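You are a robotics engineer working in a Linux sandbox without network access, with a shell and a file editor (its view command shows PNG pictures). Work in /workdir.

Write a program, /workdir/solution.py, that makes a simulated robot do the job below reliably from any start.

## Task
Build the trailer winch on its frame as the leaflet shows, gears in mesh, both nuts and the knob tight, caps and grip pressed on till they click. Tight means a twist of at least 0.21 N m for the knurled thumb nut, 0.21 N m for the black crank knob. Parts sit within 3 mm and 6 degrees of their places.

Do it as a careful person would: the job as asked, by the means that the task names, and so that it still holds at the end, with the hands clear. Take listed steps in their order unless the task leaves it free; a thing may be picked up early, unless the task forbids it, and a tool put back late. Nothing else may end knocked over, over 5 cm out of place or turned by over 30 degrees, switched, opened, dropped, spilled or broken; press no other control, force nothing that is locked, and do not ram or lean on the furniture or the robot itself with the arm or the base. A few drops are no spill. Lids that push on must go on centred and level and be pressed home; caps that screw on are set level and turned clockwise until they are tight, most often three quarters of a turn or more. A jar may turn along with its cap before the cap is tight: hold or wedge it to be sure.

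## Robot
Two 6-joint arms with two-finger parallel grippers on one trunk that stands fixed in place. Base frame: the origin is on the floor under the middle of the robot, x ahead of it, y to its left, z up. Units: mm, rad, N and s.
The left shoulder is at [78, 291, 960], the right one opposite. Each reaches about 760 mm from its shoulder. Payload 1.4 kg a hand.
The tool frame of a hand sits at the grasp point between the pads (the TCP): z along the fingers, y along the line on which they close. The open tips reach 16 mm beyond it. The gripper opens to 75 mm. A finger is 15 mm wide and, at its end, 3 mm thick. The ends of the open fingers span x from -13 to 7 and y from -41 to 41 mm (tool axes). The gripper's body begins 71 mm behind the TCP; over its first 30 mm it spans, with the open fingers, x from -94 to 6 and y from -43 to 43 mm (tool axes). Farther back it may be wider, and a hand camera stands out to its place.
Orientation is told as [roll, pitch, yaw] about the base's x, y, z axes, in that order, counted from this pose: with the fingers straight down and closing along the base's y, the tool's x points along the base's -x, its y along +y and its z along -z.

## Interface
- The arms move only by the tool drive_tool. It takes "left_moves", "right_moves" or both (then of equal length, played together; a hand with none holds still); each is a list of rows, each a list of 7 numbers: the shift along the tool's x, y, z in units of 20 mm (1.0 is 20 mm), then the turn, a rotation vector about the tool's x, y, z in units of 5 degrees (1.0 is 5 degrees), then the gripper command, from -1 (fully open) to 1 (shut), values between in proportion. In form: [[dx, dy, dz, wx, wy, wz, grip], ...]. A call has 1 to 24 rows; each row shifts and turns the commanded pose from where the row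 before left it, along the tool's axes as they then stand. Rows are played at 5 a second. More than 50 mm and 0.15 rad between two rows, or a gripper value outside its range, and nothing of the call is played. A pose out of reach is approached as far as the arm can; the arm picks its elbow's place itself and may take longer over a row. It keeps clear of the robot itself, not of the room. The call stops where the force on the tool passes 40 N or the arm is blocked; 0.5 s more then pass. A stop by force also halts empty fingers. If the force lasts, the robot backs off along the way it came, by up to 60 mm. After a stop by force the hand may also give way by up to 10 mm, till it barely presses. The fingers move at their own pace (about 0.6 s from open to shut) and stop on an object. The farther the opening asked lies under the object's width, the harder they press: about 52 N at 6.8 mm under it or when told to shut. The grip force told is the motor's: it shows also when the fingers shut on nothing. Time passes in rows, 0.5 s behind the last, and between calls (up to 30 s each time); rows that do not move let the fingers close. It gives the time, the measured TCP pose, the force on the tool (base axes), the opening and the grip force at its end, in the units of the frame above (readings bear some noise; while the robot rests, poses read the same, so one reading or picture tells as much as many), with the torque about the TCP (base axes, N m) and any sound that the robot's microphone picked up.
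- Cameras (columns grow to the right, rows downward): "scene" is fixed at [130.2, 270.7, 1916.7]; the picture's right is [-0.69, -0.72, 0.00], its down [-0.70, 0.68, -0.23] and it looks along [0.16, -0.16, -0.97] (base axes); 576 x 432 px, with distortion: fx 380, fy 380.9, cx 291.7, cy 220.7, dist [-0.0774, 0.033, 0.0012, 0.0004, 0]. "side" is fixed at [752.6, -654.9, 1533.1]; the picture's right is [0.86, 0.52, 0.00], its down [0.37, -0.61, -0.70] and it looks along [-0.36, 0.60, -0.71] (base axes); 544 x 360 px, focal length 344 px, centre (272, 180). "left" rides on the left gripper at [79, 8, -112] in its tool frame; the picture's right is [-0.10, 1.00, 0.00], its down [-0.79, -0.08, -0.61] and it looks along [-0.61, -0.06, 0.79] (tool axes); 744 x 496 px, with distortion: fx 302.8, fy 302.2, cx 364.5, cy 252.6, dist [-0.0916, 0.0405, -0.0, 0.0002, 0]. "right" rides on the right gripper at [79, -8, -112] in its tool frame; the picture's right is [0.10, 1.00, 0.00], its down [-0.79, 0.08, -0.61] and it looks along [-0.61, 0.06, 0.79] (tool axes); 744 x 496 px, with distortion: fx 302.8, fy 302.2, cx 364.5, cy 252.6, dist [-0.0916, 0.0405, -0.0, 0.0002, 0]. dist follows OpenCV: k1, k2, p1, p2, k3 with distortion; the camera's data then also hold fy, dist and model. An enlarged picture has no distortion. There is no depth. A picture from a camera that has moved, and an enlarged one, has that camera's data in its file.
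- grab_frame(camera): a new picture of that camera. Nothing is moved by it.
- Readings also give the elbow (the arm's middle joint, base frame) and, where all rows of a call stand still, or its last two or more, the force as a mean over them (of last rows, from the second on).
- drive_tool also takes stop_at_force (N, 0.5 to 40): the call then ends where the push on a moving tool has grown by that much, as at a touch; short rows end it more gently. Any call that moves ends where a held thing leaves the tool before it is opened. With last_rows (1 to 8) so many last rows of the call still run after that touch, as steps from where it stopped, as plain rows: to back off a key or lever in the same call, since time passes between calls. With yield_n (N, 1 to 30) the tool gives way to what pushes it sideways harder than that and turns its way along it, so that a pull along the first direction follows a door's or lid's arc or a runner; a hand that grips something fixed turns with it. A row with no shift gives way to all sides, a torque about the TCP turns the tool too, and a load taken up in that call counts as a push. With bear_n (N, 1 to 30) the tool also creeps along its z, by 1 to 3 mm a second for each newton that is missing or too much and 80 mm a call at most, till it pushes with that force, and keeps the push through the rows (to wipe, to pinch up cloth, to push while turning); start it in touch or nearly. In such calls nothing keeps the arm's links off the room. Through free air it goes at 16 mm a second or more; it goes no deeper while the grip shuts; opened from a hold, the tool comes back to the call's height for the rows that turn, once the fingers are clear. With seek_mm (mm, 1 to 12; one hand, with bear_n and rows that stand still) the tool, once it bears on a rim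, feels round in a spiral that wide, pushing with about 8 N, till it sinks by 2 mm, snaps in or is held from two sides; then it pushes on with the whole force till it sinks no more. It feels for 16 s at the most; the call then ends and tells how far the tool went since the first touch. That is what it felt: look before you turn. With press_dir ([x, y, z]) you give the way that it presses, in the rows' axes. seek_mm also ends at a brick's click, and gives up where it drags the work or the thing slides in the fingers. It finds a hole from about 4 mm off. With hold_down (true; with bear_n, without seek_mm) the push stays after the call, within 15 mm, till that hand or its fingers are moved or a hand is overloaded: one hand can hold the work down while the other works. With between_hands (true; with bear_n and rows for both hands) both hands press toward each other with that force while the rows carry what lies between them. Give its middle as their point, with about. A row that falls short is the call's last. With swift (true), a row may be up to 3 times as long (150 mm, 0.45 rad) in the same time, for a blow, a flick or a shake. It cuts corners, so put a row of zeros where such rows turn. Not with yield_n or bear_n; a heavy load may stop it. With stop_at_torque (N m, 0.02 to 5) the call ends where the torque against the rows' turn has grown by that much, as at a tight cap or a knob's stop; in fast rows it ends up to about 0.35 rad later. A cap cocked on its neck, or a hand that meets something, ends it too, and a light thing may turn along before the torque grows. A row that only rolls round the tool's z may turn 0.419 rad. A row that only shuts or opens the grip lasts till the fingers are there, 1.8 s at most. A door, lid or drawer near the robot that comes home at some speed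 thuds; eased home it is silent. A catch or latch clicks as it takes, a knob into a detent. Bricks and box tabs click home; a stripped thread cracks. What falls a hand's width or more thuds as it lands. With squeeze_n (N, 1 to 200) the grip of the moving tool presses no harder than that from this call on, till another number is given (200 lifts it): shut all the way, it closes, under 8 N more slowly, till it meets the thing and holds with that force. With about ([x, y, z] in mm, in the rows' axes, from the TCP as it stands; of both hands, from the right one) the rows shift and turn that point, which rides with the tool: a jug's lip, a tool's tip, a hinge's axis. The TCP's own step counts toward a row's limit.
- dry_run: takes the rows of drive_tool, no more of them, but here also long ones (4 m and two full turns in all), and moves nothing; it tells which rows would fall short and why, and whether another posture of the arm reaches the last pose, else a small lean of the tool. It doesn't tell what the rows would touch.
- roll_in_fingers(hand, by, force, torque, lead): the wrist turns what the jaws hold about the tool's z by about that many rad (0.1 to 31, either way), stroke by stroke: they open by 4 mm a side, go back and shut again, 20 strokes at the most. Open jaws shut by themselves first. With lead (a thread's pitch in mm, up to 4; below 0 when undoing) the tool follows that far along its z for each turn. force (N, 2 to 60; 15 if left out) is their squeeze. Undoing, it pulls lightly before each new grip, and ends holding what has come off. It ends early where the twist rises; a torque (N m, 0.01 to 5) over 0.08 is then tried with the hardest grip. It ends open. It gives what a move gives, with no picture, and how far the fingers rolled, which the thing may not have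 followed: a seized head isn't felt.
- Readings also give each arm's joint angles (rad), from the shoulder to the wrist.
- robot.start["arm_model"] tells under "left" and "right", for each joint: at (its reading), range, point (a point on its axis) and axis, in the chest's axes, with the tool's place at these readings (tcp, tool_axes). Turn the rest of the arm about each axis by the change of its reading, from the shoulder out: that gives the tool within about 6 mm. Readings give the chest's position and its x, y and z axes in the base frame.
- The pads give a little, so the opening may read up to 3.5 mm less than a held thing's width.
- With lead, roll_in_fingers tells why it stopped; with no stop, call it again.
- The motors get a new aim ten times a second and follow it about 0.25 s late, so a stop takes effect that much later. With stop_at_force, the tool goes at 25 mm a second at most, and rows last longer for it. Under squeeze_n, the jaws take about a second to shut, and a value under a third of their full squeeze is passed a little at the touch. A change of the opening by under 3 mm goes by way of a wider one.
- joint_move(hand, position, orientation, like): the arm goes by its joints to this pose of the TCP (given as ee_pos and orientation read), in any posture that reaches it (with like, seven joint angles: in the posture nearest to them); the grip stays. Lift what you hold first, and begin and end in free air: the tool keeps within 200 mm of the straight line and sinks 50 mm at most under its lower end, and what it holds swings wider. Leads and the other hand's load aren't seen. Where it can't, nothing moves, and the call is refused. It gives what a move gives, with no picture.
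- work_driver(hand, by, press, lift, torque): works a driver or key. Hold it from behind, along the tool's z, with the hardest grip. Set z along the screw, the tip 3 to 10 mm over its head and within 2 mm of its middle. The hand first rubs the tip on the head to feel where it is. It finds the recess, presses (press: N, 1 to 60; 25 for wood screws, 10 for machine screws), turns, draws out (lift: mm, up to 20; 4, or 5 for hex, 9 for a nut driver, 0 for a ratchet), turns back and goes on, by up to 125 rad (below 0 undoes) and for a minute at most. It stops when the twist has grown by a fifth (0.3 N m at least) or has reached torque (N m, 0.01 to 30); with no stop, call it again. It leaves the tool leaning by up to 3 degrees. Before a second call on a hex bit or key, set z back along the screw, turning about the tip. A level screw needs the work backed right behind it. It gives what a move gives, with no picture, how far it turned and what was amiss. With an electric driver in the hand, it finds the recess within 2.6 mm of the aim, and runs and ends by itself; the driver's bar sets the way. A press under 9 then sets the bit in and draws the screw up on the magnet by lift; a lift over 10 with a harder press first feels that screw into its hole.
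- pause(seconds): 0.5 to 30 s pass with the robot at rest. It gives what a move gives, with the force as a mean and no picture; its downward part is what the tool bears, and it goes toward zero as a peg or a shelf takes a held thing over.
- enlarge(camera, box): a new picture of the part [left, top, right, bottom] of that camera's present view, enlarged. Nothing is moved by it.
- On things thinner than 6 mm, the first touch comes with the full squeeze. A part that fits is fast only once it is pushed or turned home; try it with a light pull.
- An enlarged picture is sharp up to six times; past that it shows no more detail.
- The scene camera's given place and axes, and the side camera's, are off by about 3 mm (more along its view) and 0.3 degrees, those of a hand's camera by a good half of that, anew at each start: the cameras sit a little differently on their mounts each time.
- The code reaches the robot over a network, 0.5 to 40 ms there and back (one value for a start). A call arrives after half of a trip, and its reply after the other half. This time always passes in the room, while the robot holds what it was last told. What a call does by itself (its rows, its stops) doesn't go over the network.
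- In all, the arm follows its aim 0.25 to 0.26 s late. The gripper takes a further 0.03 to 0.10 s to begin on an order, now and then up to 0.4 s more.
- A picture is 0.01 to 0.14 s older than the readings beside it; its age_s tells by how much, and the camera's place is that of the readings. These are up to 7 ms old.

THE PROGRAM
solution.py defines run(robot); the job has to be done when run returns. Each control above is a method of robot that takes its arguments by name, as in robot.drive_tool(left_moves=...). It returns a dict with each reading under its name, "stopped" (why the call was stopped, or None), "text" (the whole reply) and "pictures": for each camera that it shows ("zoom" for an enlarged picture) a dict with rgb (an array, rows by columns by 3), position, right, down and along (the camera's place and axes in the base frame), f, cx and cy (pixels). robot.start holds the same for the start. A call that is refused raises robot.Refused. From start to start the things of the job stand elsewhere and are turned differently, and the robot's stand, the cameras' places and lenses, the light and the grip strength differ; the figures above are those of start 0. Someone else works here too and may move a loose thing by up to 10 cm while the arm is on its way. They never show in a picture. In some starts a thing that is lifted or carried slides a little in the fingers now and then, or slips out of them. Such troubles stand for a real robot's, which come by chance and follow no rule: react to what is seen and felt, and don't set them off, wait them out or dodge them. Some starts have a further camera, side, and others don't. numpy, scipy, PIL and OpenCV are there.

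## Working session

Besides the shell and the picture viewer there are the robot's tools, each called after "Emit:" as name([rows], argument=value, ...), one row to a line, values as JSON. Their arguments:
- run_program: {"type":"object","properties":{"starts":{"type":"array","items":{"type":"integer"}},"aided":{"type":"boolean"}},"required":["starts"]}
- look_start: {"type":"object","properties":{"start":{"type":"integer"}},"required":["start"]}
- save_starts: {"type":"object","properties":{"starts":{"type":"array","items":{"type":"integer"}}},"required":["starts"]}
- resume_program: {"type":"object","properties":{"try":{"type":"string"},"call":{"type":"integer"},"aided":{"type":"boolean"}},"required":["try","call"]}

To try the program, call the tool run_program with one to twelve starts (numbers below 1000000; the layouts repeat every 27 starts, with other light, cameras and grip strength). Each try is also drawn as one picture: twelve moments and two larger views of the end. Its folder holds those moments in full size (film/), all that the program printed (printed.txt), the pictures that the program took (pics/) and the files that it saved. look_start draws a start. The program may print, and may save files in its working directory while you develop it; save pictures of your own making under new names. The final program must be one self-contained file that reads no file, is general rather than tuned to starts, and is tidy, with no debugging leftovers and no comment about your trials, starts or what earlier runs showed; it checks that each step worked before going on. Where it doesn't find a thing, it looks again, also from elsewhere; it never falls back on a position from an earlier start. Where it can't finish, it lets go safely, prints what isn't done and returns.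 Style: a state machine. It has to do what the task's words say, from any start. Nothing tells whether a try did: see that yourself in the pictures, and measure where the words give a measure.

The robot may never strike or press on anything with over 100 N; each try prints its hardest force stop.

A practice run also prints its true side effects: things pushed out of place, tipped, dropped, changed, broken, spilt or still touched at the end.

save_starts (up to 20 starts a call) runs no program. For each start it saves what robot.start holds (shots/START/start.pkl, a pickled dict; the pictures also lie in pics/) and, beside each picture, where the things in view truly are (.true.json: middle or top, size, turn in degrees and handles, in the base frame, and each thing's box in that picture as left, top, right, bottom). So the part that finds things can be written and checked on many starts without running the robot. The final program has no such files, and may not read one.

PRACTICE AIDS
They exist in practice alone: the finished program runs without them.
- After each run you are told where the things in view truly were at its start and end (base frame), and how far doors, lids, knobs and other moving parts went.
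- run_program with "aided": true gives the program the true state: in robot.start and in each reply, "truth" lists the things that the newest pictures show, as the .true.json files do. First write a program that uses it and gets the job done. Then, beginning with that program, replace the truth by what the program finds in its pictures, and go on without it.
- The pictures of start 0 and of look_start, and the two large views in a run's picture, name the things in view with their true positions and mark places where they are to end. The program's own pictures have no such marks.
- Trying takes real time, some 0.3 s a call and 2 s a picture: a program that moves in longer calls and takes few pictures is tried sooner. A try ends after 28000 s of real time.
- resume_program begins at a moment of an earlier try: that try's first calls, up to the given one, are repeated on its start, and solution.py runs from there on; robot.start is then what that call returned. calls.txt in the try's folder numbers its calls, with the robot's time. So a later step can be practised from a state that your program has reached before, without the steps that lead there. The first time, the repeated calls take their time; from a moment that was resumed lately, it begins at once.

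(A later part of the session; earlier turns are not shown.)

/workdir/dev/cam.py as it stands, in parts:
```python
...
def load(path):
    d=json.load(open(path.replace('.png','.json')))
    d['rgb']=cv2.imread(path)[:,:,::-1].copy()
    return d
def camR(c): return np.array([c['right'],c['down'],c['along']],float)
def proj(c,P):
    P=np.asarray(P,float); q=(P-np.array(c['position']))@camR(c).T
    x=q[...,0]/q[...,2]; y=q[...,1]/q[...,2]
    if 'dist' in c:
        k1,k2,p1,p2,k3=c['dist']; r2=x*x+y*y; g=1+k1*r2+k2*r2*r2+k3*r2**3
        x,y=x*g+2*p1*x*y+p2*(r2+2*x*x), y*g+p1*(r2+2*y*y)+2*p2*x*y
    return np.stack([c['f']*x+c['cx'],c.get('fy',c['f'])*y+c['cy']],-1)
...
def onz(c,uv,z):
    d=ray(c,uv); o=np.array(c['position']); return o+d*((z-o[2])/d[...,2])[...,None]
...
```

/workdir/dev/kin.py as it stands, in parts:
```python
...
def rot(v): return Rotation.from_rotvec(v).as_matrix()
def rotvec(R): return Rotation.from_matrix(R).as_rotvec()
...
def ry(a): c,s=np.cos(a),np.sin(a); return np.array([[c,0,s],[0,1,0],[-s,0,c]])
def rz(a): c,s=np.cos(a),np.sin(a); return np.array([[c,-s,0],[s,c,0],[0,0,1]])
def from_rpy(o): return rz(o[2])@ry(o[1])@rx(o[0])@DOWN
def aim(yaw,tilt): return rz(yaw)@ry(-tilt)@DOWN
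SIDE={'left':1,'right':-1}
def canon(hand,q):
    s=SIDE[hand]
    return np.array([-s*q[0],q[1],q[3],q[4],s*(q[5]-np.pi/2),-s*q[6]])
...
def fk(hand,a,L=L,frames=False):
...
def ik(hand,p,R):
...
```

```bash
cd /workdir; head -qn1 runs/006_start*/printed.txt; sed -n 2,58p runs/006_start2/printed.txt | cut -c1-150; ls runs/006_start2; python3 -c "
import pickle
for s in range(0,40,3):
    d=pickle.load(open(f'shots/{s}/start.pkl','rb')); print(d['left_ee_pos'],d['left_orientation'],d['right_ee_pos'],d['right_orientation'], list(d['pictures']))"
```

```text
/workdir/runs/006_start0 1797946569.4057343
/workdir/runs/006_start1 1797946568.6040187
/workdir/runs/006_start2 1797946568.5195212
/workdir/runs/006_start3 1797946569.372574
[258.8, 73.2, 1004.9] [0.005, 0.023, -0.007]
[0 0 0 0 0 0] 0.8 [258.8, 73.3, 1004.9] [0.005, 0.023, -0.007] [0.0, -0.4, -0.4] [0.745, 0.255, 0.0, 1.442, 1.464, 1.559, 0.738] 0.78
[0 0 0 0 0 0] 1.5 [258.8, 73.3, 1004.9] [0.005, 0.023, -0.007] [-0.5, 0.3, -0.7] [0.745, 0.255, 0.0, 1.442, 1.464, 1.559, 0.738] 0.5
[0 0 0 0 0 0] 2.2 [258.8, 73.3, 1004.9] [0.005, 0.023, -0.007] [-1.0, 0.9, -0.2] [0.745, 0.255, 0.0, 1.442, 1.464, 1.559, 0.738] 0.51
[-80.   0.  40.   0.   0.   0.] 3.5 [331.9, 73.7, 965.1] [0.01, 0.033, -0.002] [-3.8, 0.9, -1.4] [0.618, 0.49, 0.0, 1.276, 1.407, 1.56, 0.616] 1.14
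[0 0 0 0 0 0] 4.3 [332.0, 73.7, 965.2] [0.01, 0.032, -0.002] [-1.7, 0.5, -0.3] [0.618, 0.49, 0.0, 1.276, 1.407, 1.56, 0.616] 0.49
[0 0 0 0 0 0] 5.0 [332.0, 73.7, 965.2] [0.01, 0.032, -0.002] [-1.1, 1.3, -0.8] [0.618, 0.49, 0.0, 1.276, 1.407, 1.56, 0.616] 0.52
[0 0 0 0 0 0] 5.7 [332.1, 73.6, 965.2] [0.01, 0.032, -0.002] [-2.2, 0.7, -1.1] [0.618, 0.49, 0.0, 1.276, 1.407, 1.56, 0.616] 0.55
[1. 0. 0. 0. 0. 0.] 6.5 [332.2, 73.7, 965.2] [0.01, 0.032, -0.002] [-1.3, 1.3, 0.1] [0.618, 0.49, 0.0, 1.276, 1.407, 1.56, 0.614] 1.19
[1. 0. 0. 0. 0. 0.] 7.2 [332.3, 73.5, 965.1] [0.009, 0.032, -0.002] [-0.8, 0.0, -0.6] [0.618, 0.49, 0.0, 1.276, 1.405, 1.56, 0.614] 0.54
[1. 0. 0. 0. 0. 0.] 7.9 [332.4, 73.3, 965.1] [0.009, 0.03, -0.001] [1.4, -1.0, 1.5] [0.618, 0.49, 0.0, 1.278, 1.403, 1.56, 0.614] 0.57
[1. 0. 0. 0. 0. 0.] 8.6 [332.4, 73.1, 965.1] [0.007, 0.028, -0.001] [2.5, -2.1, 1.8] [0.618, 0.489, 0.0, 1.278, 1.401, 1.56, 0.614] 0.54
[1. 0. 0. 0. 0. 0.] 9.4 [332.0, 73.1, 964.0] [0.009, 0.03, -0.003] [1.1, -1.2, 1.4] [0.618, 0.489, 0.0, 1.283, 1.4, 1.56, 0.616] 0.51
[1. 0. 0. 0. 0. 0.] 10.1 [330.9, 73.1, 962.8] [0.011, 0.031, -0.005] [1.4, -0.6, 0.8] [0.621, 0.489, 0.0, 1.288, 1.396, 1.56, 0.616] 0.55
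[1. 0. 0. 0. 0. 0.] 10.8 [330.2, 73.4, 961.8] [0.012, 0.035, -0.005] [1.2, -1.7, 1.3] [0.621, 0.489, 0.0, 1.293, 1.396, 1.56, 0.616] 0.5
[1. 0. 0. 0. 0. 0.] 11.5 [329.9, 73.4, 961.0] [0.014, 0.037, -0.006] [2.2, -1.4, 0.6] [0.621, 0.489, 0.0, 1.297, 1.393, 1.56, 0.616] 1.14
[-1.  0.  0.  0.  0.  0.] 12.3 [330.0, 73.5, 961.0] [0.014, 0.037, -0.006] [1.3, -1.5, 0.0] [0.621, 0.489, 0.0, 1.297, 1.393, 1.56, 0.616] 0.47
[-1.  0.  0.  0.  0.  0.] 13.0 [330.2, 73.7, 961.0] [0.014, 0.037, -0.006] [0.9, -0.8, 0.9] [0.62, 0.489, 0.0, 1.297, 1.395, 1.56, 0.616] 0.44
[-1.  0.  0.  0.  0.  0.] 13.7 [330.3, 74.2, 961.1] [0.014, 0.037, -0.004] [0.2, 0.3, -0.1] [0.62, 0.489, 0.0, 1.297, 1.395, 1.56, 0.614] 0.42
[-1.  0.  0.  0.  0.  0.] 14.4 [330.7, 74.5, 961.2] [0.014, 0.037, -0.002] [-0.8, 0.6, -0.7] [0.618, 0.489, 0.0, 1.295, 1.395, 1.56, 0.614] 0.47
[-1.  0.  0.  0.  0.  0.] 15.2 [331.7, 74.3, 961.9] [0.012, 0.035, -0.002] [-3.5, 0.8, -1.3] [0.616, 0.49, 0.0, 1.29, 1.396, 1.56, 0.614] 0.55
[-1.  0.  0.  0.  0.  0.] 15.9 [331.7, 74.0, 962.0] [0.012, 0.033, -0.002] [-1.2, 1.1, -1.5] [0.618, 0.49, 0.0, 1.29, 1.395, 1.56, 0.614] 0.51
[-1.  0.  0.  0.  0.  0.] 16.6 [332.7, 73.4, 962.9] [0.009, 0.029, -0.002] [-2.6, 0.0, -0.6] [0.616, 0.49, 0.0, 1.285, 1.395, 1.56, 0.614] 1.12
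[-1.  0.  0.  0.  0.  0.] 17.4 [334.4, 72.3, 964.7] [0.003, 0.023, -0.003] [-3.8, 2.9, -1.4] [0.616, 0.492, 0.0, 1.274, 1.396, 1.56, 0.613] 0.46
[0. 1. 0. 0. 0. 0.] 18.1 [335.6, 73.3, 964.9] [0.003, 0.021, -0.001] [-0.6, -0.1, -0.6] [0.613, 0.49, 0.0, 1.274, 1.395, 1.56, 0.611] 0.63
[0. 1. 0. 0. 0. 0.] 18.8 [335.6, 73.3, 964.8] [0.003, 0.023, -0.002] [-1.4, -0.4, -0.4] [0.613, 0.492, 0.0, 1.274, 1.396, 1.56, 0.611] 0.47
[0. 1. 0. 0. 0. 0.] 19.5 [335.9, 74.1, 964.8] [0.003, 0.023, -0.003] [-0.8, -0.7, -0.5] [0.611, 0.49, 0.0, 1.274, 1.395, 1.56, 0.607] 0.49
[0. 1. 0. 0. 0. 0.] 20.3 [336.9, 75.3, 964.9] [0.004, 0.021, -0.002] [-0.2, -1.1, 0.8] [0.607, 0.49, 0.0, 1.276, 1.395, 1.56, 0.604] 0.48
[0. 1. 0. 0. 0. 0.] 21.0 [336.9, 75.4, 964.8] [0.004, 0.021, -0.002] [0.0, -0.7, 1.2] [0.607, 0.49, 0.0, 1.276, 1.395, 1.56, 0.604] 0.46
[0. 1. 0. 0. 0. 0.] 21.7 [337.0, 76.6, 964.1] [0.005, 0.024, -0.002] [2.0, -0.2, 0.6] [0.604, 0.49, 0.0, 1.279, 1.395, 1.56, 0.602] 1.08
[0. 1. 0. 0. 0. 0.] 22.4 [336.9, 78.0, 963.5] [0.007, 0.026, -0.002] [1.0, -0.8, 0.2] [0.6, 0.49, 0.0, 1.283, 1.395, 1.56, 0.599] 0.4
[0. 1. 0. 0. 0. 0.] 23.2 [337.0, 79.4, 962.8] [0.007, 0.028, -0.002] [1.3, -0.8, 0.4] [0.599, 0.49, 0.0, 1.286, 1.395, 1.56, 0.595] 0.46
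[ 0. -1.  0.  0.  0.  0.] 23.9 [336.9, 79.3, 962.7] [0.009, 0.03, -0.003] [0.9, -1.2, 1.2] [0.599, 0.49, 0.0, 1.286, 1.395, 1.56, 0.595] 0.43
[ 0. -1.  0.  0.  0.  0.] 24.6 [336.7, 79.1, 962.7] [0.009, 0.03, -0.003] [0.5, -0.4, 0.6] [0.599, 0.49, 0.0, 1.285, 1.395, 1.56, 0.595] 0.53
[ 0. -1.  0.  0.  0.  0.] 25.4 [336.4, 78.7, 962.8] [0.009, 0.03, -0.005] [0.6, 0.2, -0.4] [0.6, 0.49, 0.0, 1.285, 1.395, 1.56, 0.595] 0.48
[ 0. -1.  0.  0.  0.  0.] 26.1 [336.4, 78.6, 962.8] [0.009, 0.03, -0.005] [-0.8, 0.7, -1.0] [0.6, 0.49, 0.0, 1.285, 1.395, 1.56, 0.595] 0.5
[ 0. -1.  0.  0.  0.  0.] 26.8 [336.0, 77.7, 963.1] [0.009, 0.03, -0.007] [-0.1, -0.4, -0.1] [0.604, 0.49, 0.0, 1.285, 1.395, 1.56, 0.597] 1.38
[ 0. -1.  0.  0.  0.  0.] 27.5 [336.0, 77.7, 963.1] [0.009, 0.03, -0.007] [-1.4, 1.5, 0.0] [0.604, 0.492, 0.0, 1.283, 1.395, 1.56, 0.597] 0.54
[ 0. -1.  0.  0.  0.  0.] 28.3 [336.2, 76.9, 963.6] [0.007, 0.026, -0.009] [-2.1, 1.8, -0.1] [0.606, 0.492, 0.0, 1.281, 1.396, 1.56, 0.597] 0.5
[ 0. -1.  0.  0.  0.  0.] 29.0 [337.4, 75.4, 965.1] [0.002, 0.021, -0.01] [-1.0, 0.8, -0.8] [0.606, 0.492, 0.0, 1.271, 1.396, 1.56, 0.597] 0.51
[0. 0. 1. 0. 0. 0.] 29.7 [337.4, 75.2, 964.6] [0.003, 0.021, -0.01] [-1.5, 2.2, -1.8] [0.607, 0.494, 0.0, 1.271, 1.396, 1.56, 0.597] 0.46
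[0. 0. 1. 0. 0. 0.] 30.4 [337.5, 75.3, 964.6] [0.002, 0.021, -0.01] [-1.1, 0.0, -0.9] [0.606, 0.494, 0.0, 1.272, 1.395, 1.56, 0.597] 0.48
[0. 0. 1. 0. 0. 0.] 31.2 [337.4, 74.7, 964.5] [0.002, 0.021, -0.01] [-0.7, 0.4, -0.4] [0.607, 0.494, 0.0, 1.272, 1.395, 1.56, 0.597] 0.49
[0. 0. 1. 0. 0. 0.] 31.9 [337.7, 74.3, 964.4] [0.002, 0.019, -0.01] [-0.4, 0.1, 1.2] [0.609, 0.494, 0.0, 1.272, 1.393, 1.56, 0.597] 1.11
[0. 0. 1. 0. 0. 0.] 32.6 [337.2, 74.6, 962.5] [0.002, 0.021, -0.01] [1.3, -0.2, 1.2] [0.609, 0.494, 0.0, 1.281, 1.386, 1.56, 0.597] 0.61
[0. 0. 1. 0. 0. 0.] 33.4 [337.2, 74.3, 962.1] [0.002, 0.019, -0.01] [0.4, 0.7, 0.8] [0.609, 0.494, 0.0, 1.281, 1.384, 1.56, 0.597] 0.53
[0. 0. 1. 0. 0. 0.] 34.1 [337.2, 74.5, 960.2] [0.002, 0.021, -0.01] [-0.4, 0.1, 1.7] [0.609, 0.494, 0.0, 1.29, 1.377, 1.56, 0.597] 0.53
[0. 0. 1. 0. 0. 0.] 34.8 [337.5, 74.1, 960.1] [0.002, 0.019, -0.01] [0.6, 0.0, 0.2] [0.609, 0.494, 0.0, 1.29, 1.375, 1.56, 0.597] 0.54
[ 0.  0. -1.  0.  0.  0.] 35.5 [337.4, 74.0, 960.1] [0.002, 0.019, -0.012] [0.6, 0.5, -0.1] [0.609, 0.494, 0.0, 1.29, 1.375, 1.56, 0.599] 0.43
[ 0.  0. -1.  0.  0.  0.] 36.3 [337.4, 74.2, 960.1] [0.002, 0.021, -0.012] [0.2, -0.1, 1.0] [0.609, 0.494, 0.0, 1.29, 1.375, 1.56, 0.597] 0.47
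[ 0.  0. -1.  0.  0.  0.] 37.0 [337.3, 74.0, 960.2] [0.002, 0.021, -0.012] [-0.7, 1.3, -0.5] [0.609, 0.494, 0.0, 1.29, 1.377, 1.56, 0.599] 1.18
[ 0.  0. -1.  0.  0.  0.] 37.7 [337.5, 74.2, 960.2] [0.002, 0.021, -0.01] [-1.7, 1.1, -0.5] [0.609, 0.494, 0.0, 1.288, 1.377, 1.56, 0.597] 0.51
[ 0.  0. -1.  0.  0.  0.] 38.4 [337.6, 74.2, 960.4] [0.002, 0.021, -0.01] [-1.2, 1.9, -1.3] [0.609, 0.494, 0.0, 1.288, 1.379, 1.56, 0.597] 0.59
[ 0.  0. -1.  0.  0.  0.] 39.2 [337.5, 74.0, 960.6] [0.002, 0.021, -0.01] [-2.8, 1.2, -0.9] [0.609, 0.494, 0.0, 1.288, 1.379, 1.56, 0.599] 0.52
[ 0.  0. -1.  0.  0.  0.] 39.9 [337.8, 73.9, 961.9] [0.0, 0.017, -0.011] [-1.6, 1.2, -0.8] [0.609, 0.494, 0.0, 1.281, 1.381, 1.56, 0.599] 0.63
[ 0.  0. -1.  0.  0.  0.] 40.6 [338.5, 73.2, 963.4] [-0.002, 0.016, -0.012] [-1.6, 1.7, -0.9] [0.609, 0.494, 0.0, 1.274, 1.384, 1.56, 0.599] 0.65
[ 0 80  0  0  0  0] 42.0 [336.8, 151.7, 961.2] [0.01, 0.038, -0.004] [2.5, -1.8, 1.0] [0.431, 0.353, 0.0, 1.491, 1.339, 1.564, 0.428] 1.13
calls.txt
film
film.png
log.pkl
pics
printed.txt
solution.py
[299.6, 145.6, 1004.7] [-0.017, -0.004, -0.003] [272.6, -445.9, 1001.2] [-0.019, 0.012, -0.004] ['scene', 'right', 'left', 'side']
[286.5, 418.6, 1002.3] [0.005, 0.016, 0.004] [314.5, -237.0, 1005.6] [-0.014, 0.016, 0.003] ['scene', 'right', 'left', 'side']
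[270.4, 49.1, 1003.9] [0.003, -0.01, -0.003] [297.9, -302.3, 1004.4] [-0.008, 0.019, 0.012] ['scene', 'right', 'left', 'side']
[284.0, 174.6, 1004.7] [-0.017, -0.002, -0.001] [293.7, -415.9, 1001.7] [-0.017, 0.008, -0.007] ['scene', 'right', 'left', 'side']
[293.7, 157.8, 1005.2] [-0.01, -0.007, -0.005] [310.0, -126.9, 1004.5] [-0.005, -0.009, 0.005] ['scene', 'right', 'left', 'side']
[268.0, 454.6, 1002.4] [0.019, 0.007, 0.005] [254.2, -470.8, 1001.5] [-0.021, 0.005, -0.005] ['scene', 'right', 'left', 'side']
[309.2, 123.4, 1005.2] [-0.014, -0.004, -0.007] [307.3, -131.4, 1004.4] [0.005, -0.009, 0.003] ['scene', 'right', 'left', 'side']
[292.6, 418.8, 1000.9] [0.016, 0.005, 0.007] [326.5, -225.5, 1004.8] [-0.006, -0.012, 0.0] ['scene', 'right', 'left', 'side']
[274.3, 189.8, 1028.1] [-0.014, -0.007, -0.003] [287.0, -418.8, 1002.6] [0.009, 0.01, -0.002] ['scene', 'right', 'left', 'side']
[301.2, 150.1, 1004.4] [0.005, -0.016, -0.005] [273.3, -446.0, 1001.1] [-0.019, 0.012, -0.004] ['scene', 'right', 'left', 'side']
[286.5, 420.5, 1001.3] [0.014, 0.019, 0.004] [227.4, -494.9, 1002.9] [-0.004, 0.002, -0.009] ['scene', 'right', 'left', 'side']
[303.9, 391.9, 1001.2] [0.016, 0.012, 0.005] [298.7, -304.1, 1004.5] [-0.009, 0.019, 0.012] ['scene', 'right', 'left', 'side']
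[287.4, 167.2, 1004.5] [-0.017, -0.004, -0.005] [294.0, -415.9, 1001.0] [-0.018, 0.007, -0.007] ['scene', 'right', 'left', 'side']
[290.8, 161.2, 1004.8] [-0.016, -0.003, -0.005] [281.0, -439.6, 1002.6] [-0.021, 0.0, -0.005] ['scene', 'right', 'left', 'side']
```

```bash
cd /workdir; cat >> dev/kin.py <<'E'
def jac(hand,a):
    p,R,P,A=fk(hand,a,frames=True)
    return np.vstack([np.cross(A,p-P).T,A.T])
E
python3 - <<'E'
import sys; sys.path.insert(0,'dev')
from kin import *
import pickle,json
np.set_printoptions(precision=3,suppress=True,linewidth=200)
p=np.array([299.6,145.6,1004.7]);R=from_rpy([-0.017,-0.004,-0.003])
for i in range(14): p=p+R@[-12,-4,11]; R=R@ry(np.radians(-5))
print(p)
E=[];T=[]
for s in range(4):
    d=pickle.load(open(f'shots/{s}/start.pkl','rb'))
    p,R=fk('left',canon('left',d['arm_model']['left']['at']))
    for rows,r in pickle.load(open(f'runs/006_start{s}/log.pkl','rb')):
        for w in rows: p=p+R@np.array(w[:3])*20; R=R@rot(np.radians(5)*np.array(w[3:6]))
        ac=ik('left',p,R); a=canon('left',r['left_joint angles'])
        J=jac('left',a); J[:3]/=1000
        E.append(ac-a); T.append(-J.T@np.r_[r['left_contact_force'],r['left_torque']])
E=np.array(E);T=np.array(T)
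for j in range(6):
    k=np.polyfit(E[:,j],T[:,j],1); print(j,k,np.std(T[:,j]-np.polyval(k,E[:,j])),E[:,j].min(),E[:,j].max())
print(np.round(E[68*2:68*3]*1000).astype(int).T)
E
```

```text
[510.373  88.343 969.291]
0 [17.91   0.016] 0.19061726924526692 -0.007374295553815913 0.007382270281878323
1 [-17.256  -0.001] 0.246009302032019 -0.01982853454847494 0.018972427668433545
2 [57.212 -0.01 ] 0.3668674984024472 -0.02218436266287127 0.01730381132252523
3 [-34.935  -0.233] 0.34884456879220216 -0.01953641461975475 0.016139546552750295
4 [ 1.28  -0.005] 0.09588727397427278 -0.007425903194870784 0.0023625669986086124
5 [ 3.806 -0.008] 0.051727481129189914 -0.012628866977586028 0.01189773594168575
[[ -1  -1  -1   6   6   6   6   5   4   2   1  -1   1  -1  -2  -1   0   1   1   0   4   3   4   3   6   6   4   6   5   3   4   2   0  -1  -3  -1  -3  -4  -6  -5  -6  -5  -3  -3  -3  -3  -3  -3  -3
   -3  -3  -3  -3  -3  -3   4  -3   2  -5   2  -5  -6   4  -4   4  -6   2   2]
 [  0   0   0  13  13  13  13   9   5   2  -1  -4  -8 -11 -15 -11  -8  -4  -1   2   5   9  11  10   6   5   3   0  -2  -5  -7  -5  -2   0   3   5   6   8  11   8   8   8   8   7   7   7   7   7   7
    7   8   8   8   8   9 -14  16 -12  14 -15  14 -11  14 -13  14 -13  14  14]
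 [  0   0   0 -12 -12 -12 -12  -6  -1   2   8   8   8   8  10   4  -1  -6  -9 -10 -15 -15 -10  -6  -2   2   3   7   8   7   8   4   2  -2  -6  -9 -11 -13  -7  -2   1   5  10   5   9   5   9   5   0
   -4  -6 -11 -15 -12 -10   6 -19   6 -10  10 -17   2 -14   9 -15   7 -17 -15]
 [  0   0   0 -12 -12 -12 -12 -13 -13 -13 -13 -13 -11 -12 -11  -9 -10  -8  -7  -6  -3  -1  -1  -1  -3  -3  -4  -6  -7  -8  -9  -8  -7  -6  -4  -3  -2  -2  -1  -5  -8 -12 -14 -11 -13 -10 -12  -8  -4
   -2   2   4   8  10  11 -11  14 -11   9 -12  11  -6  11  -9  13  -9  13  13]
 [  0   0   0   2   2   2   2   2   2   2   2   2   2   2   2   2   2   2   2   2   2   2   2   2   2   2   2   2   2   2   2   2   2   2   2   2   2   2   2   2   2   2   2   2   2   2   2   2   2
    2   2   2   2   2   2   2   2   2   2   2   2   0   2   0   2   0   2   2]
 [ -1  -1  -1  12  12  12  12   8   7   6   4   5   3   2   0   2   3   3   4   6   7   8   9   9  11   9   8  10  10  10   8   6   3   1  -1  -1  -3  -5  -7  -7  -7  -7  -7  -7  -7  -7  -7  -5  -7
   -5  -7  -7  -5  -5  -5   9  -9   9  -9   9  -9 -11   9 -11  10 -13   9   9]]
```

```bash
cd /workdir; cat > dev/arm0.py <<'E'
import pickle,time
from kin import *
np.set_printoptions(precision=2,suppress=True,linewidth=200)
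class Log:
    def __init__(s,robot): s.r=robot; s.log=[]; s.start=robot.start; s.Refused=robot.Refused
    def __getattr__(s,n):
        def f(**k):
            r=getattr(s.r,n)(**k); s.log.append((n,k,{a:b for a,b in r.items() if a!='pictures'})); return r
        return f
    def save(s): pickle.dump(s.log,open('log.pkl','wb'))
BAND=np.array([6,16,14,13,10,10])*1e-3
class Arm:
    def __init__(s,robot,hand):
        s.robot,s.hand=robot,hand; s.read(robot.start); s.cp,s.cR=s.p.copy(),s.R.copy(); s.grip=-1
    def read(s,r):
        h=s.hand; s.p=np.array(r[h+'_ee_pos']); s.R=from_rpy(r[h+'_orientation']); s.q=canon(h,r[h+'_joint angles']); s.f=np.array(r[h+'_contact_force']); s.w=r[h+'_grip_width']; s.r=r
    @property
    def cq(s): return ik(s.hand,s.cp,s.cR)
    def play(s,poses,**k):
        for i in range(0,len(poses),24):
            rows=[]
            for p,R in poses[i:i+24]:
                rows.append([*(s.cR.T@(p-s.cp)/20),*(rotvec(s.cR.T@R)/np.radians(5)),s.grip]); s.cp,s.cR=p,R
            r=s.robot.drive_tool(**{s.hand+'_moves':np.array(rows).tolist()},**k); s.read(r)
            if r['stopped'] or 'out of reach' in r['text']: print('!!',r['stopped'],[l for l in r['text'].split('\n') if 'reach' in l])
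        return r
    def jpath(s,q,q0=None):
        if q0 is None: q0=s.cq
        for n in range(1,200):
            t=np.arange(0,n+1)/n
            P=[fk(s.hand,q0+(q-q0)*u) for u in t]
            if all(np.linalg.norm(a[0]-b[0])<35 and np.linalg.norm(rotvec(a[1].T@b[1]))<0.14 for a,b in zip(P,P[1:])): return P[1:]
    def goq(s,q): return s.play(s.jpath(q))
    def line(s,p,R,step=30,**k):
        w=rotvec(s.cR.T@R); n=int(max(np.linalg.norm(p-s.cp)/step,np.linalg.norm(w)/0.14))+1
        return s.play([(s.cp+(p-s.cp)*u,s.cR@rot(w*u)) for u in np.arange(1,n+1)/n],**k)
    def dither(s,q,amp=1.5,n=10,hold=1):
        P=[]
        for k in range(n): P+=[fk(s.hand,q+BAND*amp*(1-k/n)*(-1)**k*np.array([1,1,-1,-1,-1,1]))]*hold
        return s.play(P+[fk(s.hand,q)])
def ok(q): return q is not None and abs(q[3])<1.5 and abs(q[4])<1.5 and abs(q[5])<2.03 and q[2]>0.4
E
cat > solution.py <<'E'
import sys
sys.path.insert(0,'/workdir/dev')
from arm0 import *
def run(robot):
    robot=Log(robot); A=Arm(robot,'left')
    rng=np.random.default_rng(0)
    for amp,n,hold in [(1.5,10,1),(2.5,10,1),(2,22,1),(1.5,10,2),(2.,6,1)]:
        print(amp,n,hold)
        for i in range(4):
            p=np.array([450,150,930])+rng.uniform(-1,1,3)*[60,100,20]; R=aim(-0.3,0.5); q=ik('left',p,R)
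            A.goq(q); e0=(A.q-q)*1000; A.dither(q,amp,n,hold)
            print(e0.round(),((A.q-q)*1000).round(),A.p-p,A.f)
    robot.save()
E
```

```text
(no output)
```

Emit:
run_program(starts=[0,2], aided=true)

```text
start 0: the program ran to its end; ended at 92 s after 40 calls; force stops 0; side effects: none; picture: runs/007_start0/film.png
truly, at the start (base frame, mm): nylon thrust washer middle [337.0, 473.0, 760.0], turned -88.0 degrees; nylon thrust washer middle [338.0, 417.0, 760.0], turned -88.0 degrees; geared strap drum middle [599.0, 124.0, 765.0], turned -6.0 degrees; drum cheek middle [596.0, 285.0, 746.0], turned -173.0 degrees; pinion shaft middle [559.0, -45.0, 809.0], turned -128.0 degrees; ratchet ring middle [322.0, 553.0, 745.0], turned -22.0 degrees; red pawl middle [623.0, -127.0, 745.0], turned 139.0 degrees; spacer tube middle [362.0, 1.0, 775.0], turned -31.0 degrees; spacer tube middle [401.0, -257.0, 775.0], turned 161.0 degrees; upper side plate middle [442.0, 514.0, 756.0], turned -78.0 degrees; bronze bush middle [365.0, 255.0, 746.0], turned 122.0 degrees; winch crank middle [493.0, -198.0, 765.0], turned -69.0 degrees; knurled thumb nut middle [433.0, -45.0, 747.0], turned -30.0 degrees; knurled thumb nut middle [636.0, 4.0, 747.0], turned 112.0 degrees; black crank knob middle [553.0, -373.0, 748.0], turned 40.0 degrees; yellow pawl cap middle [442.0, -303.0, 746.0], turned -103.0 degrees
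truly, at the end (base frame, mm): nylon thrust washer middle [337.0, 473.0, 760.0], turned -88.0 degrees; nylon thrust washer middle [338.0, 417.0, 760.0], turned -88.0 degrees; geared strap drum middle [599.0, 124.0, 765.0], turned -6.0 degrees; drum cheek middle [596.0, 285.0, 746.0], turned -173.0 degrees; pinion shaft middle [559.0, -45.0, 809.0], turned -128.0 degrees; ratchet ring middle [322.0, 553.0, 745.0], turned -22.0 degrees; red pawl middle [623.0, -127.0, 745.0], turned 139.0 degrees; spacer tube middle [362.0, 1.0, 775.0], turned -31.0 degrees; spacer tube middle [401.0, -257.0, 775.0], turned 161.0 degrees; upper side plate middle [442.0, 514.0, 756.0], turned -78.0 degrees; bronze bush middle [365.0, 255.0, 746.0], turned 122.0 degrees; winch crank middle [493.0, -198.0, 765.0], turned -69.0 degrees; knurled thumb nut middle [433.0, -45.0, 747.0], turned -30.0 degrees; knurled thumb nut middle [636.0, 4.0, 747.0], turned 112.0 degrees; black crank knob middle [553.0, -373.0, 748.0], turned 40.0 degrees; yellow pawl cap middle [442.0, -303.0, 746.0], turned -103.0 degrees
1.5 10 1
[ -2. -11. -11.  19.  -8.  -5.] [ 0.  3. -2.  3. -1.  4.] [-0.24  0.24 -0.64] [-1.2 -0.3 -1. ]
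[ -6.  17. -18.  -6.  11.  -6.] [ 0.  3. -4.  4.  2.  2.] [ 0.22  0.75 -0.21] [ 1.4 -0.8 -0.4]
[ -2. -11.  10.  15.   4.  -1.] [-2.  3. -1. -1.  4.  1.] [ 0.3  -0.1  -0.94] [ 0.  -0.1 -0.2]
[-5. -9.  9. 15. 14. -7.] [ 0.  5. -4.  1.  2.  2.] [ 0.29  0.23 -1.11] [ 0.8 -0.1  0.3]
2.5 10 1
[ -0.  -9.   4.  -6. -11.   5.] [-0.  4.  3.  1. -4.  3.] [-0.99  0.78 -3.09] [-1.1  1.  -0.4]
[ -3.  11. -11.  10.  12.  -2.] [ 0.  3.  2.  5.  1. -0.] [-1.58  0.66 -2.16] [0.6 0.7 0.2]
[  1. -13.  16.  11.  -7.   3.] [ 1.  3.  4. -4. -0.  3.] [-0.17  0.36 -1.43] [-0.3  0.1 -0.5]
[ -1.  16. -16. -10.   9.  -6.] [ 2. -0.  3.  3. -1.  1.] [-1.41  1.18 -1.69] [-0.8  0.9 -0.3]
2 22 1
[  6. -15.  19. -16. -15.   8.] [ 1.  1.  6. -2.  1.  1.] [-0.95  0.96 -1.69] [ 0.   0.7 -0.8]
[ -2. -12.  13.  15.   9.  -2.] [-1. -1.  3.  1.  5.  1.] [-0.6   0.49 -0.12] [1.1 0.4 0.2]
[ 2. 14. -9. 14. -8.  8.] [-2.  0.  2.  6.  2. -1.] [-2.11  0.92 -1.9 ] [ 0.6  0.8 -0.1]
[-2. 16. -8. -8. 10. -4.] [-1.  4.  3.  2. -1.  3.] [-1.78  0.13 -3.31] [0.1 0.3 0.3]
1.5 10 2
[ -6.  12.  -8. -13.  13.  -6.] [-1.  2.  0.  1.  1.  1.] [-0.6  -0.4  -1.16] [ 0.5 -0.9 -0.4]
[  4.  -6. -13.  15. -14.   8.] [ 1.  2.  3. -0. -4.  1.] [-0.74 -0.11 -0.87] [0.5 0.6 0.3]
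[  5. -14.  17. -13. -15.   8.] [-2.  3.  3.  3.  1. -3.] [-2.02  0.02 -2.46] [-0.1  0.8  0.2]
[  2. -15.  16.  -8.  -2.   6.] [-1.  6.  2.  2.  1. -0.] [-0.93 -0.13 -2.93] [-0.7 -0.3  0.5]
2.0 6 1
[ -6.  17. -18.  23.  13.  -7.] [-1.  1.  1.  7.  4. -3.] [-1.98  0.57 -1.68] [-0.5  0.5  0.5]
[ -2. -12. -10.  17.   9.  -7.] [-2.  0. -3.  8.  2. -1.] [-1.32  0.2  -0.14] [ 0.   0.2 -0.4]
[  1. -13.   9.  -4. -11.   3.] [-1.  1.  2.  1.  0. -2.] [-0.93  0.04 -0.91] [ 0.1  0.2 -0.3]
[ -7. -13.  12.   5.  12.  -9.] [-2.  4. -0.  3.  0.  1.] [-1.46 -0.03 -2.38] [-0.4 -0.7  0.7]

start 2: the program ran to its end; ended at 93 s after 40 calls; force stops 0; side effects: none; picture: runs/007_start2/film.png
truly, at the start (base frame, mm): nylon thrust washer middle [319.0, 336.0, 760.0], turned -114.0 degrees; nylon thrust washer middle [297.0, 285.0, 760.0], turned -114.0 degrees; geared strap drum middle [299.0, 80.0, 765.0], turned -43.0 degrees; drum cheek middle [602.0, 244.0, 746.0], turned 99.0 degrees; pinion shaft middle [488.0, -184.0, 809.0], turned -80.0 degrees; ratchet ring middle [269.0, 429.0, 745.0], turned 118.0 degrees; red pawl middle [576.0, -211.0, 745.0], turned -48.0 degrees; spacer tube middle [429.0, -391.0, 775.0], turned -121.0 degrees; spacer tube middle [615.0, -331.0, 775.0], turned 117.0 degrees; upper side plate middle [417.0, 343.0, 756.0], turned -103.0 degrees; bronze bush middle [361.0, 545.0, 746.0], turned 120.0 degrees; winch crank middle [376.0, -228.0, 765.0], turned -68.0 degrees; knurled thumb nut middle [529.0, -78.0, 747.0], turned -178.0 degrees; knurled thumb nut middle [441.0, -340.0, 747.0], turned -167.0 degrees; black crank knob middle [546.0, -370.0, 748.0], turned 76.0 degrees; yellow pawl cap middle [573.0, -481.0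, 746.0], turned -137.0 degrees
truly, at the end (base frame, mm): nylon thrust washer middle [319.0, 336.0, 760.0], turned -114.0 degrees; nylon thrust washer middle [297.0, 285.0, 760.0], turned -114.0 degrees; geared strap drum middle [299.0, 80.0, 765.0], turned -43.0 degrees; drum cheek middle [602.0, 244.0, 746.0], turned 99.0 degrees; pinion shaft middle [488.0, -184.0, 809.0], turned -80.0 degrees; ratchet ring middle [269.0, 429.0, 745.0], turned 118.0 degrees; red pawl middle [576.0, -211.0, 745.0], turned -48.0 degrees; spacer tube middle [429.0, -391.0, 775.0], turned -121.0 degrees; spacer tube middle [615.0, -331.0, 775.0], turned 117.0 degrees; upper side plate middle [417.0, 343.0, 756.0], turned -103.0 degrees; bronze bush middle [361.0, 545.0, 746.0], turned 120.0 degrees; winch crank middle [376.0, -228.0, 765.0], turned -68.0 degrees; knurled thumb nut middle [529.0, -78.0, 747.0], turned -178.0 degrees; knurled thumb nut middle [441.0, -340.0, 747.0], turned -167.0 degrees; black crank knob middle [546.0, -370.0, 748.0], turned 76.0 degrees; yellow pawl cap middle [573.0, -481.0, 746.0], turned -137.0 degrees
1.5 10 1
[ -4. -13.  -4.   7.  -7.  -9.] [-2.  1.  1. -4.  2. -2.] [-0.34 -1.06 -0.54] [-1.8  0.9 -0.5]
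[ -6.  14. -11. -16.  12. -12.] [-2.  2.  1. -2.  2. -3.] [-0.18 -0.25 -1.01] [ 0.6  0.7 -0.6]
[ -5. -16.  18.  13.   4.  -6.] [-2.  0.  6.  4.  0. -2.] [-2.8  -0.3  -1.74] [ 0.3  0.1 -0.2]
[ -5. -12.  14.  12.  12.  -9.] [0. 0. 3. 1. 0. 2.] [-1.51  0.13 -1.71] [ 0.1 -0.3 -0.3]
2.5 10 1
[ -1. -17.  18. -17.  -9.   9.] [-1.  4.  3. -1.  0.  2.] [-0.59 -0.12 -2.49] [0.3 0.3 0.1]
[ -7.  11. -11.  13.  15. -14.] [ 0. -1.  5. -2. -1. -2.] [-1.18 -0.34 -1.66] [-0.5  0.1 -0.3]
[  3. -13.  15.  15. -12.   5.] [-1. -1.  1.  4.  4. -2.] [-0.97  0.36 -0.23] [-0.5 -0.1  0.3]
[ -8.  11.  -9. -17.  18. -14.] [ 1. -1.  6. -4. -3.  3.] [-0.51  0.18 -0.89] [-1.   0.5  0.2]
2 22 1
[  6. -17.  17. -10. -13.  11.] [ 1. -1.  3.  0.  1.  3.] [-0.85  0.56 -0.69] [-1.1  0.3 -0.1]
[ -2. -10.   3.  15.  12.  -7.] [ 1.  0.  5. -3. -2.  1.] [-0.6   0.39 -1.52] [ 0.1 -0.6 -0.5]
[  4.  13.  -3.   7. -14.  10.] [-2.  2.  0.  0.  4. -2.] [-0.11 -0.18 -0.5 ] [ 0.4 -0.6 -0.4]
[ -4.  18. -11.  -8.  13. -10.] [-2.  1.  5.  4. -1.  1.] [-2.18  0.23 -1.61] [0.2 1.3 0.5]
1.5 10 2
[ -6.  14.  -8. -16.  15.  -9.] [-3.  0.  5.  1.  2. -1.] [-2.3   0.2  -2.66] [-0.2 -0.8 -0.5]
[ -1. -13.  -8.  14.  -7.   8.] [ 1.  2.  1. -0. -2.  1.] [-0.44 -0.31 -1.27] [-0.1  0.6 -1. ]
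[  4. -12.  13. -10. -13.  11.] [-0.  2.  3.  4.  1.  1.] [-1.42  0.72 -1.36] [0.  1.  0.1]
[  2. -12.   8.  -1.  -2.   6.] [-3. -1.  6.  0.  3.  2.] [-1.83  0.17 -1.23] [-1.1  0.2 -1.3]
2.0 6 1
[ -6.  15. -13.  12.  14.  -7.] [-1. -1.  4. -0. -1. -1.] [-1.78 -0.33 -1.28] [ 0.6  0.6 -0.5]
[ -4. -12.  -3.   8.  11.  -8.] [-4.  4. -1.  6.  5. -1.] [-1.02 -0.3  -0.74] [ 1.4 -0.3 -0.2]
[  1. -17.  17. -12. -13.   7.] [-3.  4. -4.  7.  1. -0.] [-1.13 -1.06 -0.91] [ 0.5 -0.6  0.5]
[ -8.  -8.  -0.  17.  15. -11.] [-2.  4. -2.  2. -2.  1.] [-0.46 -1.03 -1.68] [0.2 1.1 0. ]
```

```bash
cd /workdir; cat runs/007_start*/printed.txt
```

```text
1.5 10 1
[ -2. -11. -11.  19.  -8.  -5.] [ 0.  3. -2.  3. -1.  4.] [-0.24  0.24 -0.64] [-1.2 -0.3 -1. ]
[ -6.  17. -18.  -6.  11.  -6.] [ 0.  3. -4.  4.  2.  2.] [ 0.22  0.75 -0.21] [ 1.4 -0.8 -0.4]
[ -2. -11.  10.  15.   4.  -1.] [-2.  3. -1. -1.  4.  1.] [ 0.3  -0.1  -0.94] [ 0.  -0.1 -0.2]
[-5. -9.  9. 15. 14. -7.] [ 0.  5. -4.  1.  2.  2.] [ 0.29  0.23 -1.11] [ 0.8 -0.1  0.3]
2.5 10 1
[ -0.  -9.   4.  -6. -11.   5.] [-0.  4.  3.  1. -4.  3.] [-0.99  0.78 -3.09] [-1.1  1.  -0.4]
[ -3.  11. -11.  10.  12.  -2.] [ 0.  3.  2.  5.  1. -0.] [-1.58  0.66 -2.16] [0.6 0.7 0.2]
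[  1. -13.  16.  11.  -7.   3.] [ 1.  3.  4. -4. -0.  3.] [-0.17  0.36 -1.43] [-0.3  0.1 -0.5]
[ -1.  16. -16. -10.   9.  -6.] [ 2. -0.  3.  3. -1.  1.] [-1.41  1.18 -1.69] [-0.8  0.9 -0.3]
2 22 1
[  6. -15.  19. -16. -15.   8.] [ 1.  1.  6. -2.  1.  1.] [-0.95  0.96 -1.69] [ 0.   0.7 -0.8]
[ -2. -12.  13.  15.   9.  -2.] [-1. -1.  3.  1.  5.  1.] [-0.6   0.49 -0.12] [1.1 0.4 0.2]
[ 2. 14. -9. 14. -8.  8.] [-2.  0.  2.  6.  2. -1.] [-2.11  0.92 -1.9 ] [ 0.6  0.8 -0.1]
[-2. 16. -8. -8. 10. -4.] [-1.  4.  3.  2. -1.  3.] [-1.78  0.13 -3.31] [0.1 0.3 0.3]
1.5 10 2
[ -6.  12.  -8. -13.  13.  -6.] [-1.  2.  0.  1.  1.  1.] [-0.6  -0.4  -1.16] [ 0.5 -0.9 -0.4]
[  4.  -6. -13.  15. -14.   8.] [ 1.  2.  3. -0. -4.  1.] [-0.74 -0.11 -0.87] [0.5 0.6 0.3]
[  5. -14.  17. -13. -15.   8.] [-2.  3.  3.  3.  1. -3.] [-2.02  0.02 -2.46] [-0.1  0.8  0.2]
[  2. -15.  16.  -8.  -2.   6.] [-1.  6.  2.  2.  1. -0.] [-0.93 -0.13 -2.93] [-0.7 -0.3  0.5]
2.0 6 1
[ -6.  17. -18.  23.  13.  -7.] [-1.  1.  1.  7.  4. -3.] [-1.98  0.57 -1.68] [-0.5  0.5  0.5]
[ -2. -12. -10.  17.   9.  -7.] [-2.  0. -3.  8.  2. -1.] [-1.32  0.2  -0.14] [ 0.   0.2 -0.4]
[  1. -13.   9.  -4. -11.   3.] [-1.  1.  2.  1.  0. -2.] [-0.93  0.04 -0.91] [ 0.1  0.2 -0.3]
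[ -7. -13.  12.   5.  12.  -9.] [-2.  4. -0.  3.  0.  1.] [-1.46 -0.03 -2.38] [-0.4 -0.7  0.7]
1.5 10 1
[ -4. -13.  -4.   7.  -7.  -9.] [-2.  1.  1. -4.  2. -2.] [-0.34 -1.06 -0.54] [-1.8  0.9 -0.5]
[ -6.  14. -11. -16.  12. -12.] [-2.  2.  1. -2.  2. -3.] [-0.18 -0.25 -1.01] [ 0.6  0.7 -0.6]
[ -5. -16.  18.  13.   4.  -6.] [-2.  0.  6.  4.  0. -2.] [-2.8  -0.3  -1.74] [ 0.3  0.1 -0.2]
[ -5. -12.  14.  12.  12.  -9.] [0. 0. 3. 1. 0. 2.] [-1.51  0.13 -1.71] [ 0.1 -0.3 -0.3]
2.5 10 1
[ -1. -17.  18. -17.  -9.   9.] [-1.  4.  3. -1.  0.  2.] [-0.59 -0.12 -2.49] [0.3 0.3 0.1]
[ -7.  11. -11.  13.  15. -14.] [ 0. -1.  5. -2. -1. -2.] [-1.18 -0.34 -1.66] [-0.5  0.1 -0.3]
[  3. -13.  15.  15. -12.   5.] [-1. -1.  1.  4.  4. -2.] [-0.97  0.36 -0.23] [-0.5 -0.1  0.3]
[ -8.  11.  -9. -17.  18. -14.] [ 1. -1.  6. -4. -3.  3.] [-0.51  0.18 -0.89] [-1.   0.5  0.2]
2 22 1
[  6. -17.  17. -10. -13.  11.] [ 1. -1.  3.  0.  1.  3.] [-0.85  0.56 -0.69] [-1.1  0.3 -0.1]
[ -2. -10.   3.  15.  12.  -7.] [ 1.  0.  5. -3. -2.  1.] [-0.6   0.39 -1.52] [ 0.1 -0.6 -0.5]
[  4.  13.  -3.   7. -14.  10.] [-2.  2.  0.  0.  4. -2.] [-0.11 -0.18 -0.5 ] [ 0.4 -0.6 -0.4]
[ -4.  18. -11.  -8.  13. -10.] [-2.  1.  5.  4. -1.  1.] [-2.18  0.23 -1.61] [0.2 1.3 0.5]
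1.5 10 2
[ -6.  14.  -8. -16.  15.  -9.] [-3.  0.  5.  1.  2. -1.] [-2.3   0.2  -2.66] [-0.2 -0.8 -0.5]
[ -1. -13.  -8.  14.  -7.   8.] [ 1.  2.  1. -0. -2.  1.] [-0.44 -0.31 -1.27] [-0.1  0.6 -1. ]
[  4. -12.  13. -10. -13.  11.] [-0.  2.  3.  4.  1.  1.] [-1.42  0.72 -1.36] [0.  1.  0.1]
[  2. -12.   8.  -1.  -2.   6.] [-3. -1.  6.  0.  3.  2.] [-1.83  0.17 -1.23] [-1.1  0.2 -1.3]
2.0 6 1
[ -6.  15. -13.  12.  14.  -7.] [-1. -1.  4. -0. -1. -1.] [-1.78 -0.33 -1.28] [ 0.6  0.6 -0.5]
[ -4. -12.  -3.   8.  11.  -8.] [-4.  4. -1.  6.  5. -1.] [-1.02 -0.3  -0.74] [ 1.4 -0.3 -0.2]
[  1. -17.  17. -12. -13.   7.] [-3.  4. -4.  7.  1. -0.] [-1.13 -1.06 -0.91] [ 0.5 -0.6  0.5]
[ -8.  -8.  -0.  17.  15. -11.] [-2.  4. -2.  2. -2.  1.] [-0.46 -1.03 -1.68] [0.2 1.1 0. ]
```

```bash
cd /workdir
python3 - <<'E'
import sys; sys.path.insert(0,'dev')
from cam import *
for s,uv in [(1,(300,237)),(2,(278,221)),(3,(246,211)),(6,(314,216)),(7,(267,240))]:
    print(s,onz(load(f'shots/{s}/pics/000_scene.png'),np.array(uv),760))
E
cat > solution.py <<'E'
import sys,os
sys.path.insert(0,'/workdir/dev')
from arm0 import *
from cam import *
def zoom(robot,name,c,P,half):
    u,v=proj(c,P); H,W=c['rgb'].shape[:2]; hw,hh=half,half*H/W
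    u=np.clip(u,hw,W-hw); v=np.clip(v,hh,H-hh)
    return robot.enlarge(camera=name,box=[int(u-hw),int(v-hh),int(u+hw),int(v+hh)])
def run(robot):
    s=int(os.getcwd().split('start')[-1])
    F=np.array({0:(470,135,760),1:(460,10,760),2:(435,-5,760),3:(465,20,760)}[s],float)
    robot=Log(robot); arms={h:Arm(robot,h) for h in SIDE}
    mount={}
    for h,A in arms.items():
        c=robot.start['pictures'][h]; mount[h]=(A.R.T@(c['position']-A.p),camR(c)@A.R,c)
    def hcam(A):
        t,M,c=mount[A.hand]; R=M@A.R.T
        return dict(c,position=A.p+A.R@t,right=R[0],down=R[1],along=R[2])
    def park(A): A.goq(np.array([SIDE[A.hand]*1.5,0.05,1.68,1.4,0,0]))
    for A in arms.values(): park(A)
    sc=robot.grab_frame(camera='scene')['pictures']['scene']
    zoom(robot,'scene',sc,F,75)
    T=robot.start['truth']
    for t in T[1:]:
        zoom(robot,'scene',sc,np.array(t['centre']),70 if 'plate' in t['name'] else 48)
    rng=np.random.default_rng(s)
    for h,A in arms.items():
        A.goq(np.array([0,0.05,1.68,1.4,0,0])); n=0
        while n<24:
            p=F+[0,0,175]+rng.uniform(-1,1,3)*[90,110,35]; b=np.arctan2(p[1]-300*SIDE[h],p[0]-60)
            R=aim(b+rng.uniform(-0.6,0.6),rng.uniform(0,0.7))@rz(rng.uniform(-1.6,1.6)*(n%3==0))
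            p[:2]-=R[:2,2]*60
            q=ik(h,p,R)
            if not ok(q): continue
            A.line(p,R) if n and all(ok(ik(h,A.cp+(p-A.cp)*u,A.cR@rot(rotvec(A.cR.T@R)*u))) for u in np.linspace(0,1,9)) else A.goq(q)
            A.dither(q); n+=1
            zoom(robot,h,hcam(A),F+[0,0,30],215)
        for t in T[1:]:
            P=np.array(t['centre'])
            if (P[1]>0)!=(h=='left'): continue
            b=np.arctan2(P[1]-300*SIDE[h],P[0]-60)
            for tilt in np.arange(-0.3,0.9,0.1):
                R=aim(b,tilt); p=np.r_[P[:2],910]; q=ik(h,p,R)
                if ok(q): break
            else: continue
            A.goq(q); A.dither(q)
            zoom(robot,h,hcam(A),P,max(62,max(t['size'])*0.9))
        park(A)
    robot.save()
E
```

```text
1 [471.38616761   9.27508971 760.        ]
2 [414.67061127  14.34534763 760.        ]
3 [464.60422731  56.4964989  760.        ]
6 [413.79365789  60.83548708 760.        ]
7 [468.73079482 211.54320494 760.        ]
```

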